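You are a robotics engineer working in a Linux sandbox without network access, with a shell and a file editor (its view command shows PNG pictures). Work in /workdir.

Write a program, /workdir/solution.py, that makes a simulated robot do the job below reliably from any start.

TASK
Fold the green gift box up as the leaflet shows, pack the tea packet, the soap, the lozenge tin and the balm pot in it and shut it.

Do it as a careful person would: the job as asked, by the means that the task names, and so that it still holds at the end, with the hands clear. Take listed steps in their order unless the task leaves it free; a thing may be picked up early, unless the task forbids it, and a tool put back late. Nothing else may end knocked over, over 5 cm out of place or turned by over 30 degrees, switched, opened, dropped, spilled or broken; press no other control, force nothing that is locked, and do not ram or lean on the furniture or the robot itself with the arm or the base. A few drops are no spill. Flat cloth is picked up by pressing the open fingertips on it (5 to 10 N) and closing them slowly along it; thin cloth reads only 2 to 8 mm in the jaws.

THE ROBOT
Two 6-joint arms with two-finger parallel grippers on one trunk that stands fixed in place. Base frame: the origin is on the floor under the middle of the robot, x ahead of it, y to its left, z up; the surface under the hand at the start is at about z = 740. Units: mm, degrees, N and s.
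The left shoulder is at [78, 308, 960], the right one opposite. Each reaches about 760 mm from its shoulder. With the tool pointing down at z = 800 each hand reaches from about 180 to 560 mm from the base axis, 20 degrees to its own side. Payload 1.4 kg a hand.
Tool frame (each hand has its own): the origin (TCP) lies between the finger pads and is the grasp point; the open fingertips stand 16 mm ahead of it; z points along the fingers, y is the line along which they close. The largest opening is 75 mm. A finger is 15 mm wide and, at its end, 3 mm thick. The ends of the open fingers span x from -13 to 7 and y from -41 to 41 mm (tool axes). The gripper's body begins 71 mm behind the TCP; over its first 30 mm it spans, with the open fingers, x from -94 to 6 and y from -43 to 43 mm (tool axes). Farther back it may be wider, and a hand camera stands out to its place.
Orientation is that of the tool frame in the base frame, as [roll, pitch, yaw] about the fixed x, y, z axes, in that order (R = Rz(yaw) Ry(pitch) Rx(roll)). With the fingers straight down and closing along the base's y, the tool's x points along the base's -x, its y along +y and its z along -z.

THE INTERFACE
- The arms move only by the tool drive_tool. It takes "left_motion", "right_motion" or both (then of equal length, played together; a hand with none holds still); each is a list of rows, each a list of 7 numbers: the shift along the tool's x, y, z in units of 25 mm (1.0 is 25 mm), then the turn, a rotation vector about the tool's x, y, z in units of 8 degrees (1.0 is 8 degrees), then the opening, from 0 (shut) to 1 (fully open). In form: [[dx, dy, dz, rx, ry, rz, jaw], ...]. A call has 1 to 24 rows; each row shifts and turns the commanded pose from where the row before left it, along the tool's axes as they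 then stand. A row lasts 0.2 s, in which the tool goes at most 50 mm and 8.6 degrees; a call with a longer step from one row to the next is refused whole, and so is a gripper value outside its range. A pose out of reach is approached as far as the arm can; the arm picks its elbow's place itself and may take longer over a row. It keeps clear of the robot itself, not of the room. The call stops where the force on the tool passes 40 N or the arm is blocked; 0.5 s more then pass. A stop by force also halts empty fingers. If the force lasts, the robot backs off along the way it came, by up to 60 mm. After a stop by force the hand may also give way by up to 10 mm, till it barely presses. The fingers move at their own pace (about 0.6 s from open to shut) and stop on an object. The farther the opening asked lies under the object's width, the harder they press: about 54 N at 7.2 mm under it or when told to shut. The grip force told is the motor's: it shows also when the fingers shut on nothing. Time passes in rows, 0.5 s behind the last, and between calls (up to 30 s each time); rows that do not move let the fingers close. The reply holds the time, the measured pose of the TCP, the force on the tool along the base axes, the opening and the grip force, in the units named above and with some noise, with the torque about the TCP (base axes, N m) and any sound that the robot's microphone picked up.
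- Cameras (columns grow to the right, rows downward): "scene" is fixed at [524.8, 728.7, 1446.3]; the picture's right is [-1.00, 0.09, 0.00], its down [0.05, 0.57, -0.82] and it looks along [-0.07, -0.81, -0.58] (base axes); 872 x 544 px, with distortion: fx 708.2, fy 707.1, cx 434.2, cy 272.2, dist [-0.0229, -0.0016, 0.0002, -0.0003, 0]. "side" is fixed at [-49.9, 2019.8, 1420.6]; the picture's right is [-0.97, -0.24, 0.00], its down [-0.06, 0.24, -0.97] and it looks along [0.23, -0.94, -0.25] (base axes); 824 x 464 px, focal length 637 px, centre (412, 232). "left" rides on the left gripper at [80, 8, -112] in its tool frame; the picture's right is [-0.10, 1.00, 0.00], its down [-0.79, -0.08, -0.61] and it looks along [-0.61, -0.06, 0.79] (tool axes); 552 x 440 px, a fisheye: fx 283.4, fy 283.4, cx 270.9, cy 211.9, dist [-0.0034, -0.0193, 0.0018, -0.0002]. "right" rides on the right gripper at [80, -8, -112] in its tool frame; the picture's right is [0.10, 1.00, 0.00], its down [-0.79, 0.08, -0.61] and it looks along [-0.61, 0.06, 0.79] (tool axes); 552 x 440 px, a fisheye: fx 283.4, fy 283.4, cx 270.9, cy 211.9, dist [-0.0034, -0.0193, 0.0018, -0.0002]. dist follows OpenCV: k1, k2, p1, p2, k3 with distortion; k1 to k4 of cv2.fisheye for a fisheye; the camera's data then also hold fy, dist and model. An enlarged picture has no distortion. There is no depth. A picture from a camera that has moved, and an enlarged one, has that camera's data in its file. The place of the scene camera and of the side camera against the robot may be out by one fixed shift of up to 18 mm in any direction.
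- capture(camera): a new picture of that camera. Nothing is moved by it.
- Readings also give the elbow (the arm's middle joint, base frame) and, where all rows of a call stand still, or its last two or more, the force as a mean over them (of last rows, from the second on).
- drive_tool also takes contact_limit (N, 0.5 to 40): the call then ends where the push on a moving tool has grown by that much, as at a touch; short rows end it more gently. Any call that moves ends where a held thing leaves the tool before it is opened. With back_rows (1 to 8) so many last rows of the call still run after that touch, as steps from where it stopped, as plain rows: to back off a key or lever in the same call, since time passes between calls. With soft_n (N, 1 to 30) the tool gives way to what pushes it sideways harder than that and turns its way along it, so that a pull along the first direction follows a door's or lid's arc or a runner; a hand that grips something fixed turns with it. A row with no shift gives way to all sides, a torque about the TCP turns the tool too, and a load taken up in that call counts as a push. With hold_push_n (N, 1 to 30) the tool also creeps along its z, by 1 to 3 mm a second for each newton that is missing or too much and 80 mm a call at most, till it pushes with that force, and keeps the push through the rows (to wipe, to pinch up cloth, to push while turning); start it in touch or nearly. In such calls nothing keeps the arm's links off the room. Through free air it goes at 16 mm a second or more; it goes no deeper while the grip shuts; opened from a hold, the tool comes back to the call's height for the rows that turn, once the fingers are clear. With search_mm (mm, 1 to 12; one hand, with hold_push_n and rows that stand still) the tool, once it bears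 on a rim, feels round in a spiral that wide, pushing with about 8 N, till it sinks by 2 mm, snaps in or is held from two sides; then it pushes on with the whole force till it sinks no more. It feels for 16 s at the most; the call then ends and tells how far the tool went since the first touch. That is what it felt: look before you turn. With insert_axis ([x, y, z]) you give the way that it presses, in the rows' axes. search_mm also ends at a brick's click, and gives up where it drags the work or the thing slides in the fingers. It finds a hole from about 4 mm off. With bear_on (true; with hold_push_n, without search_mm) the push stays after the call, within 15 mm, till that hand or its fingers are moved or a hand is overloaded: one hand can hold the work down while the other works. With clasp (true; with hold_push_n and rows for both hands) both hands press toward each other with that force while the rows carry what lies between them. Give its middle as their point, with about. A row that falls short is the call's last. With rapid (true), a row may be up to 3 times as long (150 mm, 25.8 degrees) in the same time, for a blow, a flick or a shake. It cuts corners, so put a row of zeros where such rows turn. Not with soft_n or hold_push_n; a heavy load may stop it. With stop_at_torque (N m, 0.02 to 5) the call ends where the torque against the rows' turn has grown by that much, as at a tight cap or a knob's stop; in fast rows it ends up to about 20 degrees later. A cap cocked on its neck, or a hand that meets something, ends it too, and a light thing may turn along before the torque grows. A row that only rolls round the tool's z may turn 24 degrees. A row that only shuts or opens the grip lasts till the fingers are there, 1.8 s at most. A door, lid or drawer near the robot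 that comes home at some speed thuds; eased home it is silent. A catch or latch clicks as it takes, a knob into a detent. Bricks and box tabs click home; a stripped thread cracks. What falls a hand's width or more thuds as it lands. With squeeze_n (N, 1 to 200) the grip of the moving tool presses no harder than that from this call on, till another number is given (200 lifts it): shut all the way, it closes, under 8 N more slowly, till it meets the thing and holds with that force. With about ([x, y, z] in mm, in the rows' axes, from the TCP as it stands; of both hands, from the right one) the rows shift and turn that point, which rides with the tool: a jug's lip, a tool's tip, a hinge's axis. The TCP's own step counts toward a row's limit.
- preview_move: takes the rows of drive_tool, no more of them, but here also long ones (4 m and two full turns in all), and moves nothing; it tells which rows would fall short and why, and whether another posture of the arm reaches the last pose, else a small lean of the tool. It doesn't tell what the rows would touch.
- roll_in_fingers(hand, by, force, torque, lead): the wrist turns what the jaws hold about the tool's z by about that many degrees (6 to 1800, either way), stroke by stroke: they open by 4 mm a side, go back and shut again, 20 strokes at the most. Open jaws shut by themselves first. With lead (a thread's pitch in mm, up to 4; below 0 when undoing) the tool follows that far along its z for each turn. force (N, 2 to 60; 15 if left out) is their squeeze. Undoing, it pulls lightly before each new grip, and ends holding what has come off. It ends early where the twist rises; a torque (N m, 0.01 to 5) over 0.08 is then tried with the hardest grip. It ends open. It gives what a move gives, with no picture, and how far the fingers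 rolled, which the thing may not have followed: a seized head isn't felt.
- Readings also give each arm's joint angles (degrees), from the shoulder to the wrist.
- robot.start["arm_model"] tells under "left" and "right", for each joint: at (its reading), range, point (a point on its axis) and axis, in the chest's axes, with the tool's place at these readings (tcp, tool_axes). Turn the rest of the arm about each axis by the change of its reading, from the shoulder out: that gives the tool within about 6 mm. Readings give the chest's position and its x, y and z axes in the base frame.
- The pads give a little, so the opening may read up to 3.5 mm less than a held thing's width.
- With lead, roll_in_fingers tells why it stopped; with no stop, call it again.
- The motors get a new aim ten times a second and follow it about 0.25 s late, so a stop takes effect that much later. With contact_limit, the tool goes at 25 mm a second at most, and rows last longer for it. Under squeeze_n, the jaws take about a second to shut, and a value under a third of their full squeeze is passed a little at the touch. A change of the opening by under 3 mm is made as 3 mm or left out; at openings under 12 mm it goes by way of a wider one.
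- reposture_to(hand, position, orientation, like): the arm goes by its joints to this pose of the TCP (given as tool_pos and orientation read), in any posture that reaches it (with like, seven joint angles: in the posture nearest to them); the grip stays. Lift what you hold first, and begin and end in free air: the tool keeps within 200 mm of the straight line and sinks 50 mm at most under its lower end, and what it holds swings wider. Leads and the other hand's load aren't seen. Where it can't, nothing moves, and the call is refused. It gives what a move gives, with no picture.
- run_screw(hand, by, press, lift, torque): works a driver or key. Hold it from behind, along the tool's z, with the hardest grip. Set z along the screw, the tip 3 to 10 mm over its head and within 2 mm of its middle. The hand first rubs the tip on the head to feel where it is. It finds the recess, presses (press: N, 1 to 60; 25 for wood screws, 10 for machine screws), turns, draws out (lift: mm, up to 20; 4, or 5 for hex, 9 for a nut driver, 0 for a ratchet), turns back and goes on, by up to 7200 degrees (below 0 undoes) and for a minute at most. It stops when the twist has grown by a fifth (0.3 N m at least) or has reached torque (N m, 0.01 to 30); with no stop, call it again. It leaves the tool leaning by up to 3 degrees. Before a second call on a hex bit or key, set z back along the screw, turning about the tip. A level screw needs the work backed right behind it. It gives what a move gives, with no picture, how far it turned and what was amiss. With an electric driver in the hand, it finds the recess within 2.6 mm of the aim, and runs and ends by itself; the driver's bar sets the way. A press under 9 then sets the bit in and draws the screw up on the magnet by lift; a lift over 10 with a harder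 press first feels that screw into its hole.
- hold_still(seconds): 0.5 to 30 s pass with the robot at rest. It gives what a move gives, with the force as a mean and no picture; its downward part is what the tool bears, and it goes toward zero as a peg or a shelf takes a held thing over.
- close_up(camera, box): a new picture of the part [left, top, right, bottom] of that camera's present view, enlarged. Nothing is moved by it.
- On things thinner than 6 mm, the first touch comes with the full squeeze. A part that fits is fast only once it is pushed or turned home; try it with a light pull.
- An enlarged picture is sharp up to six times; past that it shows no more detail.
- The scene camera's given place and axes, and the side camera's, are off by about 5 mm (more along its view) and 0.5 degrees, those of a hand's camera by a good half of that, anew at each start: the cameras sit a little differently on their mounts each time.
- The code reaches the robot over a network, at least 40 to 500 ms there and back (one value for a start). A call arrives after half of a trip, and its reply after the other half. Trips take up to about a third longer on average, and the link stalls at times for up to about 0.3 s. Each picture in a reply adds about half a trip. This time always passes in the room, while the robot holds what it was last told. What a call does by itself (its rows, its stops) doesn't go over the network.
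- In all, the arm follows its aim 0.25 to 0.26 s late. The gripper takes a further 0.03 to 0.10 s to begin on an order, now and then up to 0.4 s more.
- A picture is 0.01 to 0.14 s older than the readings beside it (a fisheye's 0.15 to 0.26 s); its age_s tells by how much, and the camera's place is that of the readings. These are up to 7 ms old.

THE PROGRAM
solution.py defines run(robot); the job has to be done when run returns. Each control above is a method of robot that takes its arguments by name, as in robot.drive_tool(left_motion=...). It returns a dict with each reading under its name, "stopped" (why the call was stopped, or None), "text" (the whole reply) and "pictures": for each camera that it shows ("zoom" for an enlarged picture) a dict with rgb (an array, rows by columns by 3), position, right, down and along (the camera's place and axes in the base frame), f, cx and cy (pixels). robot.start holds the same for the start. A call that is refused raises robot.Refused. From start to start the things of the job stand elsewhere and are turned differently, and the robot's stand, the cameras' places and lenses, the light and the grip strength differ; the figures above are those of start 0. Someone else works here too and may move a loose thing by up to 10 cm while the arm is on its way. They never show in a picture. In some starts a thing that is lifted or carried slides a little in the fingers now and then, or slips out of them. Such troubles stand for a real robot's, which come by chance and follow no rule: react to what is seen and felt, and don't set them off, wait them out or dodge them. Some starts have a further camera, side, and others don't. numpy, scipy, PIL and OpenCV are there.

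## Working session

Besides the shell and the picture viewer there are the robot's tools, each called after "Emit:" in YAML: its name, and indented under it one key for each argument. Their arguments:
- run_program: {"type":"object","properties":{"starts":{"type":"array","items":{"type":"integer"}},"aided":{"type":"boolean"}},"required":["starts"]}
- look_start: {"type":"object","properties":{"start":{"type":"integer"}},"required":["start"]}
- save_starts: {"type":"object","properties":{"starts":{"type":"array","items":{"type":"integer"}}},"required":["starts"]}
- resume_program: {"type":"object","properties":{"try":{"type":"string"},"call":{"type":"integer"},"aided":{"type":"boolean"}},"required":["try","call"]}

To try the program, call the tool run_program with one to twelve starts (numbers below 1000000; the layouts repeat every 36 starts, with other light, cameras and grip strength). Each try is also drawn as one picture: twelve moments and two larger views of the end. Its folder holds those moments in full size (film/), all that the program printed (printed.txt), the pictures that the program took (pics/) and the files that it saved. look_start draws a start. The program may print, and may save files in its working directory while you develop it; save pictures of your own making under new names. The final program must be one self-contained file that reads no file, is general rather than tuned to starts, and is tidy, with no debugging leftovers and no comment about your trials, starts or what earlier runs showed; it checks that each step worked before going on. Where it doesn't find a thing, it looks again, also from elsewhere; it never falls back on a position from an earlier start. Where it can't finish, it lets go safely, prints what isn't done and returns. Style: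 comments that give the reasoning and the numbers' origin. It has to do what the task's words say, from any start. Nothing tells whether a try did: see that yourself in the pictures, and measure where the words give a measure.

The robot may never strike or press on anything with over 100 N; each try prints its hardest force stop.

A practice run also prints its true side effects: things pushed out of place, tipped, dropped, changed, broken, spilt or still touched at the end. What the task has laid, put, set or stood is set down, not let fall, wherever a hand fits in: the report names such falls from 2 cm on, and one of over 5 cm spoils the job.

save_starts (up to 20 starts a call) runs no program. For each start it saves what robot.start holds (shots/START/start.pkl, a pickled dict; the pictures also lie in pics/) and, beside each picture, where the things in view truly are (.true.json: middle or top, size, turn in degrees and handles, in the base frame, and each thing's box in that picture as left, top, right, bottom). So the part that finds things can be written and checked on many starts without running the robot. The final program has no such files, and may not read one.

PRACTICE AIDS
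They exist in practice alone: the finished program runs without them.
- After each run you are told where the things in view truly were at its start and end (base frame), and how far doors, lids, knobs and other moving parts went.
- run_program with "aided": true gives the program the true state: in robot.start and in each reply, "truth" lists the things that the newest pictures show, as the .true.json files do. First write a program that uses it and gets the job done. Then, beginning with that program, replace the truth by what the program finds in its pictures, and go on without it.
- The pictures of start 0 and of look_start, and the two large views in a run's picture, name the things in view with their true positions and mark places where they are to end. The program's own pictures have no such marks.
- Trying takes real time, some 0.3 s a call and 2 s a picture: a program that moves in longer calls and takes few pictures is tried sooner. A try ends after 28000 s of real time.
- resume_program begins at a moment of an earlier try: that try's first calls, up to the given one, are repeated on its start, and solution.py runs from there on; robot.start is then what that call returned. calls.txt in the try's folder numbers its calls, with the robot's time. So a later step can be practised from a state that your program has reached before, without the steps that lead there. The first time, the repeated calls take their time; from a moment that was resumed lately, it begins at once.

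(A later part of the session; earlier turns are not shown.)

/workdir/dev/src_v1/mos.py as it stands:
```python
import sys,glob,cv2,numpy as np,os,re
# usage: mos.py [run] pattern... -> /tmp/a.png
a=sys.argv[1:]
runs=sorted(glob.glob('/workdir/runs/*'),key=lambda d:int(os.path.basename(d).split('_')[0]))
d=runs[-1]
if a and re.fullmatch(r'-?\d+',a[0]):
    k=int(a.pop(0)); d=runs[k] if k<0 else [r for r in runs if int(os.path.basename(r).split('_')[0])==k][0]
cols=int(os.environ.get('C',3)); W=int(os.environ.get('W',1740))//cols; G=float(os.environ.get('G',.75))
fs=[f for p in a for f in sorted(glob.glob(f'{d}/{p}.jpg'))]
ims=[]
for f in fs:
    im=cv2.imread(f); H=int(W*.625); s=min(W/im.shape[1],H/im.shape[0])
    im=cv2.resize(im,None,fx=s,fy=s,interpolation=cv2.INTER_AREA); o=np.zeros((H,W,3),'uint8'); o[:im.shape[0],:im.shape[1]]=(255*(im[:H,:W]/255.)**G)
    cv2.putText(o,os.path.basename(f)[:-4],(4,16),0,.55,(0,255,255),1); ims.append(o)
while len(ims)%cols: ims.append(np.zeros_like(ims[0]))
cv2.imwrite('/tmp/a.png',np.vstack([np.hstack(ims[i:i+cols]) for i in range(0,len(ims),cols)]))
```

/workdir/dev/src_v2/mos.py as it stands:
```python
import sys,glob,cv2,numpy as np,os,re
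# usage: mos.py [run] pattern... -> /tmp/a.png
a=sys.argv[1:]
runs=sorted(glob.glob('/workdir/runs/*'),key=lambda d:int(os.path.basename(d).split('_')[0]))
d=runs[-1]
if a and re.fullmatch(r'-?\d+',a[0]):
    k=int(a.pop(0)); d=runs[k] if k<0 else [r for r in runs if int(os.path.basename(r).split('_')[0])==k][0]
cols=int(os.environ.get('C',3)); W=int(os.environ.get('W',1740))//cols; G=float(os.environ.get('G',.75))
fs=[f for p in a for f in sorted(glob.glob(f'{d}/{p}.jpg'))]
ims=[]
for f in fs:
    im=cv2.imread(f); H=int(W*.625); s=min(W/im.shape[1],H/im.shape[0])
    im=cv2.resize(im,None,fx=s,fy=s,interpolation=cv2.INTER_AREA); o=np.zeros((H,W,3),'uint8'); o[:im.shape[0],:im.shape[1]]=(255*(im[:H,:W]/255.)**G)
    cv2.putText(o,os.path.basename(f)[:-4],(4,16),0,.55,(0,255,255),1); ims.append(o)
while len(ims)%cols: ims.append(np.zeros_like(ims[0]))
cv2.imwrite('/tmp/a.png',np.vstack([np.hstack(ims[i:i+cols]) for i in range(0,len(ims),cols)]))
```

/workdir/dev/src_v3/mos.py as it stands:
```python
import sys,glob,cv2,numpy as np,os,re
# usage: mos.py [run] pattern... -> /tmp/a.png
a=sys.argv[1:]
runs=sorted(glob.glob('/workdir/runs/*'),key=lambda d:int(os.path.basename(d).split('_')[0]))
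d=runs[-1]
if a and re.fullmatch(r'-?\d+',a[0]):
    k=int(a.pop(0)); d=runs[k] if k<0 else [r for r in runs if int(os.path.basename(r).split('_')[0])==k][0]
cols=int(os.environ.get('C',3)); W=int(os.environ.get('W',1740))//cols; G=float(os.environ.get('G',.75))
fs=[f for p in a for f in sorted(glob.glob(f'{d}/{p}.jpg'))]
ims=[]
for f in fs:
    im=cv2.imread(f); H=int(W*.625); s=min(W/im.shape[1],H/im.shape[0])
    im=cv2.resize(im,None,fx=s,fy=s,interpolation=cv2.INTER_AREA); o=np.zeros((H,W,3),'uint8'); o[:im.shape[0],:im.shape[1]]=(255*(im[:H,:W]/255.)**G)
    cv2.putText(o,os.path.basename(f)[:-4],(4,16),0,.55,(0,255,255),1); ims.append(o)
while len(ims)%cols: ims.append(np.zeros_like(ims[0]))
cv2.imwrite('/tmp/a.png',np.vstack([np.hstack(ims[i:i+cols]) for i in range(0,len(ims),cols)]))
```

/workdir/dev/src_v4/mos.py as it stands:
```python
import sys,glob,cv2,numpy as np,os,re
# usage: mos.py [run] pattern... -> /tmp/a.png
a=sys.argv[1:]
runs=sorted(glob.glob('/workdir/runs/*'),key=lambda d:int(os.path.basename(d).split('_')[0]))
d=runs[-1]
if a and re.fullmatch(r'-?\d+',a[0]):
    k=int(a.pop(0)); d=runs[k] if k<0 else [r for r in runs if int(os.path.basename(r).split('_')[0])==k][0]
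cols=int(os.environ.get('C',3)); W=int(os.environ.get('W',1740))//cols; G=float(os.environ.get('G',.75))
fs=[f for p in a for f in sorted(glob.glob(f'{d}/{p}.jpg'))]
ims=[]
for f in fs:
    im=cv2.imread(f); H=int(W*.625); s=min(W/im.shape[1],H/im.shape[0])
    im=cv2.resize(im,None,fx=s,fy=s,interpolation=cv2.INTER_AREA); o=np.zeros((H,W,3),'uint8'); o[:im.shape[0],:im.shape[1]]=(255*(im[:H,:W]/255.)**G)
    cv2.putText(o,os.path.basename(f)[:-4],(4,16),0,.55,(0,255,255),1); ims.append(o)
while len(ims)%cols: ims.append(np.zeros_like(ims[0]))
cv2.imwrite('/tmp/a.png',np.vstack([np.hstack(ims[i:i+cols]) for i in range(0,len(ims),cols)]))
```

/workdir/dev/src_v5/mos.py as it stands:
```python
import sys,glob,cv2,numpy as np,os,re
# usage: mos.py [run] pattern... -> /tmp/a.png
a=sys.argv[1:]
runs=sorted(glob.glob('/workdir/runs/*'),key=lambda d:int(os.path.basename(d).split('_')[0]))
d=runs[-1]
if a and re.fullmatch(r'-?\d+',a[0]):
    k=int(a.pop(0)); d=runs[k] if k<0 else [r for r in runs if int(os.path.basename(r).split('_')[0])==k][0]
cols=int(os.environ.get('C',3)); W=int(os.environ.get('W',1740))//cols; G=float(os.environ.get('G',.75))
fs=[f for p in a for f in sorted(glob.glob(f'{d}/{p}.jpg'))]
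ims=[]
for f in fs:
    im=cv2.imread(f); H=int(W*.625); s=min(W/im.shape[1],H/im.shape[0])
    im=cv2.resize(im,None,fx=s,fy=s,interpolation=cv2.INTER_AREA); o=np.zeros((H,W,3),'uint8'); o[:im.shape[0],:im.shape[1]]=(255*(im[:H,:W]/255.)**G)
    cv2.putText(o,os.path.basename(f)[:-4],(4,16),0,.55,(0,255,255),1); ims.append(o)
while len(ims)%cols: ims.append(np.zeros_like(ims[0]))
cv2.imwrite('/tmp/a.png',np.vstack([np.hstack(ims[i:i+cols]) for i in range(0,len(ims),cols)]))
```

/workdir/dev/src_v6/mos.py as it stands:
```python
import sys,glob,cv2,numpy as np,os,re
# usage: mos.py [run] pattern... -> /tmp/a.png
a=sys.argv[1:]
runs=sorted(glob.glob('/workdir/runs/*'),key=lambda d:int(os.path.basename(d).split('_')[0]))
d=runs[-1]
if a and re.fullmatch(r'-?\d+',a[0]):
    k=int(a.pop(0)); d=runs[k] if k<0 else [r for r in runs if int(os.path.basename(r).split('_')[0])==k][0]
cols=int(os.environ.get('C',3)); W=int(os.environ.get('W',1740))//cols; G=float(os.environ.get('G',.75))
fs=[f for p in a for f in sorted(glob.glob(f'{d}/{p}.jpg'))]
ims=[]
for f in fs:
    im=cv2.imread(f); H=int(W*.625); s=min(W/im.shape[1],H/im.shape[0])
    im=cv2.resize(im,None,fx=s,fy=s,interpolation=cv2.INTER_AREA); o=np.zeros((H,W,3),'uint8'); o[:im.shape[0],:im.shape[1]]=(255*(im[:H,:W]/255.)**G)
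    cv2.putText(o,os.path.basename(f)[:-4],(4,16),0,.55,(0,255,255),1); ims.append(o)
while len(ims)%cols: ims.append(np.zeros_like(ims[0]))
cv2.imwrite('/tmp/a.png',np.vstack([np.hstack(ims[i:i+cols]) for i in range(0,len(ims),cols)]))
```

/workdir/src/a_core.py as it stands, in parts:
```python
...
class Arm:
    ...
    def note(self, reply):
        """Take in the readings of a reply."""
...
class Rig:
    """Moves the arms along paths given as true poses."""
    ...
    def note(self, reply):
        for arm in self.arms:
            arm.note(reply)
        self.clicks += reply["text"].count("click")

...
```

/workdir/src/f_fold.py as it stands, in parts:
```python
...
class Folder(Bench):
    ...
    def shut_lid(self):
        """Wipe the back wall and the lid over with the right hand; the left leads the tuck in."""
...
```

View /tmp/a.png

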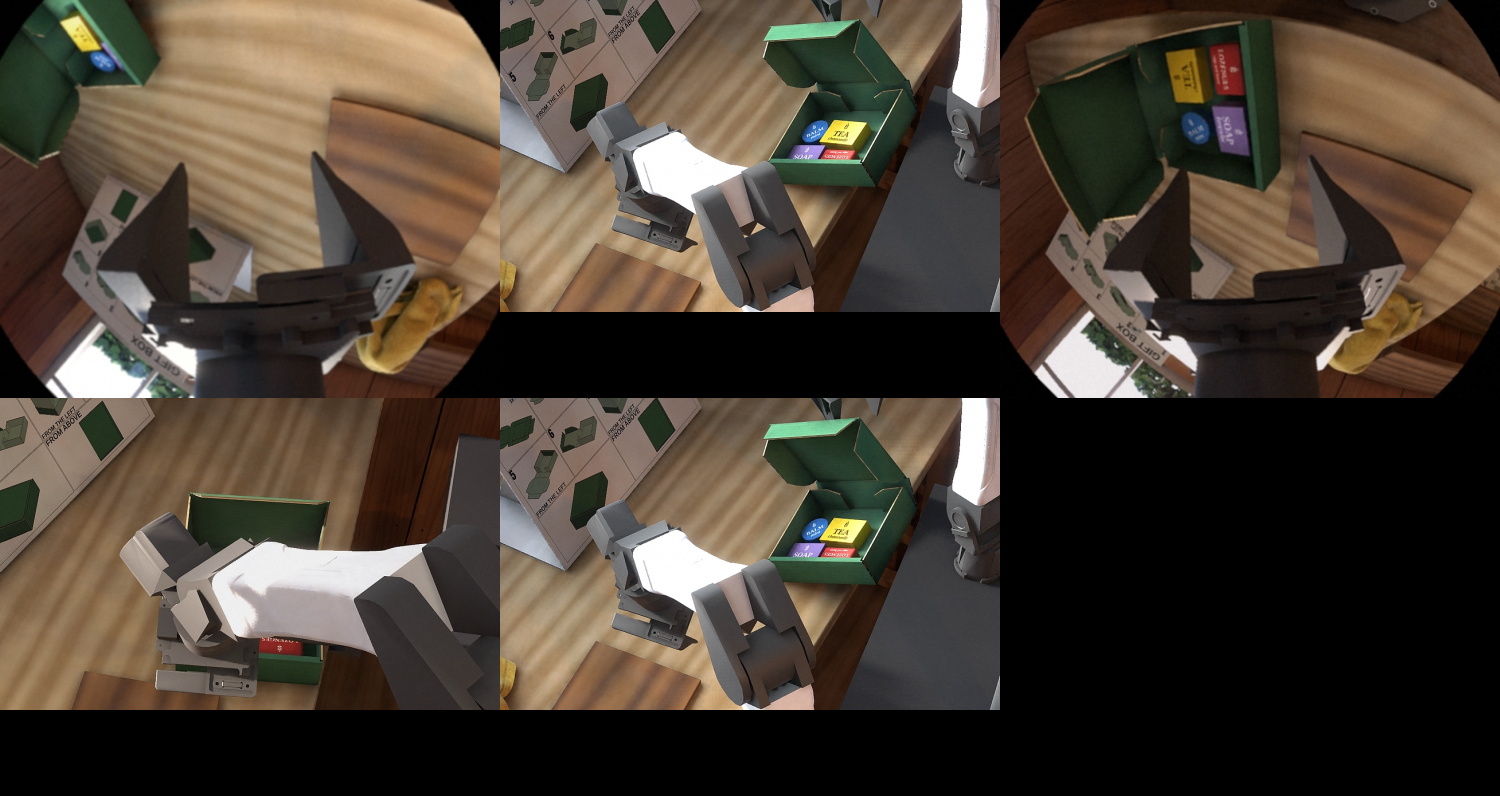

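```bash
cd /workdir/src && cat > e2.py <<'E'
def script(j):
    global VERBOSE,TRUTH,SNAP_AT
    VERBOSE=TRUTH=True; SNAP_AT=['shut_%d'%i for i in range(30,90)]
    mb=Rig.move_both
    def move_both(s,paths,*a,**k):
        if len(paths)==2:
            n=max(map(len,paths.values()))
            for i in range(0,n,3): mb(s,{a_:w[i:i+3] or w[-1:] for a_,w in paths.items()},*a,**k); note('both',True,(j.left,j.right))
        else: mb(s,paths,*a,**k)
    Rig.move_both=move_both
    j.shut_lid()
E
./mk e2.py 071.59 k653
```

```text
resume 071_start59 653
```

Emit:
resume_program:
  try: "071_start59"
  call: 653
  aided: true

```text
start 59: the program ran to its end; ended at 1140 s after 54 calls; force stops 0; side effects: none; picture: runs/072_start59/film.png
truly, at the start (base frame, mm): green gift box middle [466.0, -237.0, 741.0], turned 171.0 degrees; tea packet middle [422.0, 7.0, 758.0], turned -91.0 degrees; green gift box inside top [466.0, -239.0, 742.0], turned 171.0 degrees; soap middle [428.0, 103.0, 758.0], turned -91.0 degrees; lozenge tin middle [512.0, 98.0, 757.0], turned -91.0 degrees; balm pot middle [506.0, 2.0, 757.0], turned -93.0 degrees; green gift box right front ear middle [374.0, -119.0, 741.0], turned to -0.0 degrees (shut 90.0, open 0.0); green gift box right side middle [357.0, -219.0, 741.0], turned to 0.0 degrees (shut 90.0, open 0.0); green gift box front wall middle [482.0, -138.0, 741.0], turned to -0.0 degrees (shut 90.0, open 0.0); green gift box wall top middle [487.0, -112.0, 741.0], turned to -0.0 degrees (shut 90.0, open 0.0); green gift box right back ear middle [341.0, -317.0, 741.0], turned to 0.0 degrees (shut 90.0, open 0.0); green gift box inner wall middle [491.0, -85.0, 741.0], turned to -0.0 degrees (shut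 90.0, open 0.0); goods board middle [467.0, 52.0, 744.0], turned -93.0 degrees; green gift box back wall middle [450.0, -336.0, 741.0], turned to -0.0 degrees (shut 90.0, open 0.0); green gift box left front ear middle [591.0, -155.0, 741.0], turned to -0.0 degrees (shut 90.0, open 0.0); green gift box right lid wing middle [334.0, -417.0, 741.0], turned to 0.0 degrees (shut 90.0, open 0.0)
truly, at the end (base frame, mm): green gift box middle [392.0, -122.0, 741.0], turned 176.0 degrees; tea packet middle [358.0, -151.0, 752.0], turned 175.0 degrees; green gift box inside top [392.0, -124.0, 742.0], turned 176.0 degrees; soap middle [422.0, -100.0, 752.0], turned 177.0 degrees; lozenge tin middle [361.0, -94.0, 751.0], turned -4.0 degrees; balm pot middle [426.0, -156.0, 752.0], turned -135.0 degrees; green gift box wall top middle [398.0, -49.0, 790.0], turned to 82.5 degrees (shut 90.0, open 0.0); green gift box inner wall middle [397.0, -53.0, 767.0], turned to 96.6 degrees (shut 90.0, open 0.0); green gift box front wall middle [398.0, -47.0, 766.0], turned to 89.5 degrees (shut 90.0, open 0.0); green gift box right front ear middle [341.0, -45.0, 766.0], turned to 89.6 degrees (shut 90.0, open 0.0); green gift box left front ear middle [455.0, -54.0, 766.0], turned to 89.7 degrees (shut 90.0, open 0.0); green gift box right side middle [306.0, -116.0, 766.0], turned to 89.7 degrees (shut 90.0, open 0.0); green gift box left side middle [479.0, -129.0, 766.0], turned to 88.8 degrees (shut 90.0, open 0.0); green gift box lid flap middle [384.0, -226.0, 926.0], turned to 77.5 degrees (shut 90.0, open 0.0); green gift box right lid wing middle [305.0, -213.0, 854.0], turned to 97.2 degrees (shut 90.0, open 0.0); green gift box right back ear middle [327.0, -187.0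, 765.0], turned to 96.5 degrees (shut 90.0, open 0.0)
truly, parts that move: green gift box right front ear turns from 90 (shut) to 0 (open) degrees: -0 at the start, -18 to 159.1 on the way, 89.6 at the end; green gift box right side turns from 90 (shut) to 0 (open) degrees: 0 at the start, 0 to 143.8 on the way, 89.7 at the end; green gift box front wall turns from 90 (shut) to 0 (open) degrees: -0 at the start, -0.1 to 103.8 on the way, 89.5 at the end; green gift box wall top turns from 90 (shut) to 0 (open) degrees: -0 at the start, -0 to 98.4 on the way, 82.5 at the end; green gift box right back ear turns from 90 (shut) to 0 (open) degrees: 0 at the start, -18 to 161.4 on the way, 96.5 at the end; green gift box inner wall turns from 90 (shut) to 0 (open) degrees: -0 at the start, -0 to 108.6 on the way, 96.6 at the end; green gift box back wall turns from 90 (shut) to 0 (open) degrees: -0 at the start, -0.4 to 91 on the way, 64 at the end; green gift box left front ear turns from 90 (shut) to 0 (open) degrees: -0 at the start, -4.6 to 161.4 on the way, 89.7 at the end
```

```bash
cd /workdir/src && ./l2; C=4 W=1600 python3 mos.py 's*'
```

```text
== 072_start59
659 land3 r[0,229,70] lag[-0,2,-1] F[4,-6,2] w52/0| 377 -165 180 inn:97 bac:32 tuc:61 rw:97 lw:78
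664  look l  149/157 377 -168 181  
668 land3 l[1,-104,28] lag[-1,2,-3] F[3,-2,4] w51/0| 377 -165 180 fro:90 top:82
672 shut_35 l[-3,-80,25] lag[3,0,0] F[1,-3,-0] w4/0| 377 -168 180
674 shut_37 r[0,211,97] lag[-0,1,2] F[-0,2,-1] w75/0| 377 -168 180
676 shut_37 r[1,89,144] lag[-1,1,-1] F[-2,3,-1] w75/0| 377 -168 180 bac:82 lid:6
678 shut_37 r[1,49,108] lag[-1,0,1] F[1,2,2] w75/0| 377 -168 180 bac:90 lid:26
680 shut_37 r[-4,33,98] lag[4,-5,-10] F[2,6,8] w75/1| 382 -165 181 lid:40
682 shut_37 r[-16,26,98] lag[16,-7,-22] F[2,10,11] w72/1| 391 -158 185
684 shut_38 l[-2,-114,72] lag[2,-1,0] F[6,-5,-1] w4/0| 388 -148 185
687 both l[-0,-95,71] lag[0,1,-1] F[5,-4,1] w4/0 e74 r[-6,14,85] lag[6,4,-12] F[1,1,4] w72/0| 384 -133 183
689 both l[-2,-80,60] lag[2,4,3] F[3,-6,-1] w4/0 e70 r[-6,15,86] lag[6,4,-13] F[1,4,5] w72/0| 385 -132 183 lid:36 tuc:90
691 both l[-6,-59,61] lag[6,-1,-0] F[2,-7,-0] w4/0 e64 r[-7,16,89] lag[7,3,-15] F[3,6,7] w72/0| 387 -128 181 lid:29 tuc:113
693 both l[-7,-63,57] lag[7,1,-1] F[-8,3,0] w4/0 e65 r[-7,14,87] lag[7,3,-19] F[2,8,9] w72/1| 387 -128 181 lid:34 tuc:122
695 both l[-7,-64,53] lag[7,2,3] F[-2,-3,1] w4/0 e66 r[-9,8,80] lag[9,7,-21] F[2,7,12] w69/0| 393 -123 176 lid:39 tuc:144
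697 both l[-1,-100,56] lag[1,5,4] F[-2,1,0] w4/0 e76 r[-9,7,69] lag[9,7,-12] F[-0,0,6] w66/1| 393 -123 176 lid:55 tuc:112
699 shut_46 r[-8,7,63] lag[8,7,-12] F[4,2,13] w66/2| 393 -123 176 lid:64 tuc:115
702 shut_49 r[1,26,150] lag[-1,-2,-1] F[-5,-0,-0] w66/0| 392 -122 176 lid:42 tuc:78 lw:87
704 shut_50 l[-1,-111,132] lag[1,1,-2] F[-7,5,-0] w75/0| 392 -122 176 bac:64
707  look ls  256/346 393 -124 176  ERR tuc:-16 rbe:-8 
653 shut_lid | 392 -122 176
end 707 1138.9 real 173
```

View /tmp/a.png

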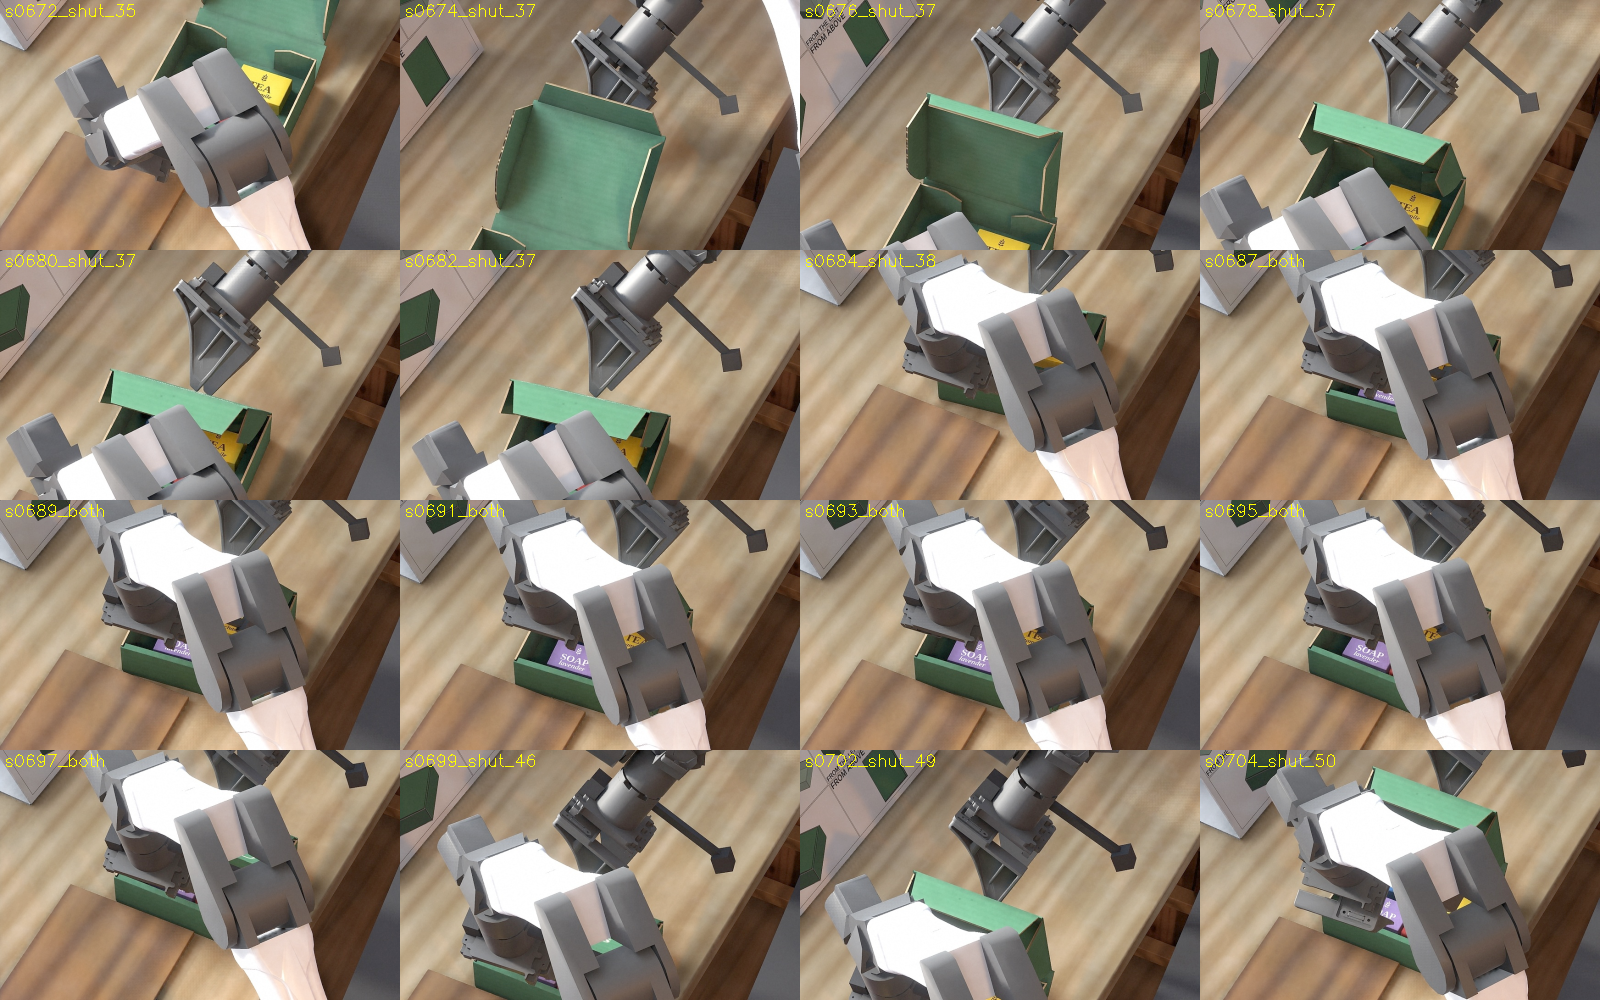

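```bash
cd /workdir && ls && wc -l src/*.py
```

```text
__pycache__
dev
pics
runs
shots
solution.py
src
start0
   374 src/a_core.py
   130 src/b_box.py
   437 src/c_see.py
   115 src/d_goods.py
    11 src/e1.py
    11 src/e2.py
    19 src/e3.py
     3 src/e4.py
    25 src/e5.py
    94 src/e6.py
   273 src/e_bench.py
     6 src/ed.py
   345 src/f_fold.py
     5 src/full.py
   197 src/g_job.py
    13 src/h_run.py
    16 src/mos.py
    23 src/off.py
     8 src/t1.py
    15 src/t10.py
    11 src/t11.py
     4 src/t12.py
    14 src/t13.py
    19 src/t2.py
    11 src/t3.py
    18 src/t4.py
    11 src/t5.py
     8 src/t6.py
    27 src/t7.py
    10 src/t8.py
    27 src/t9.py
    32 src/y_draw.py
    96 src/z_dev.py
  2408 total
```

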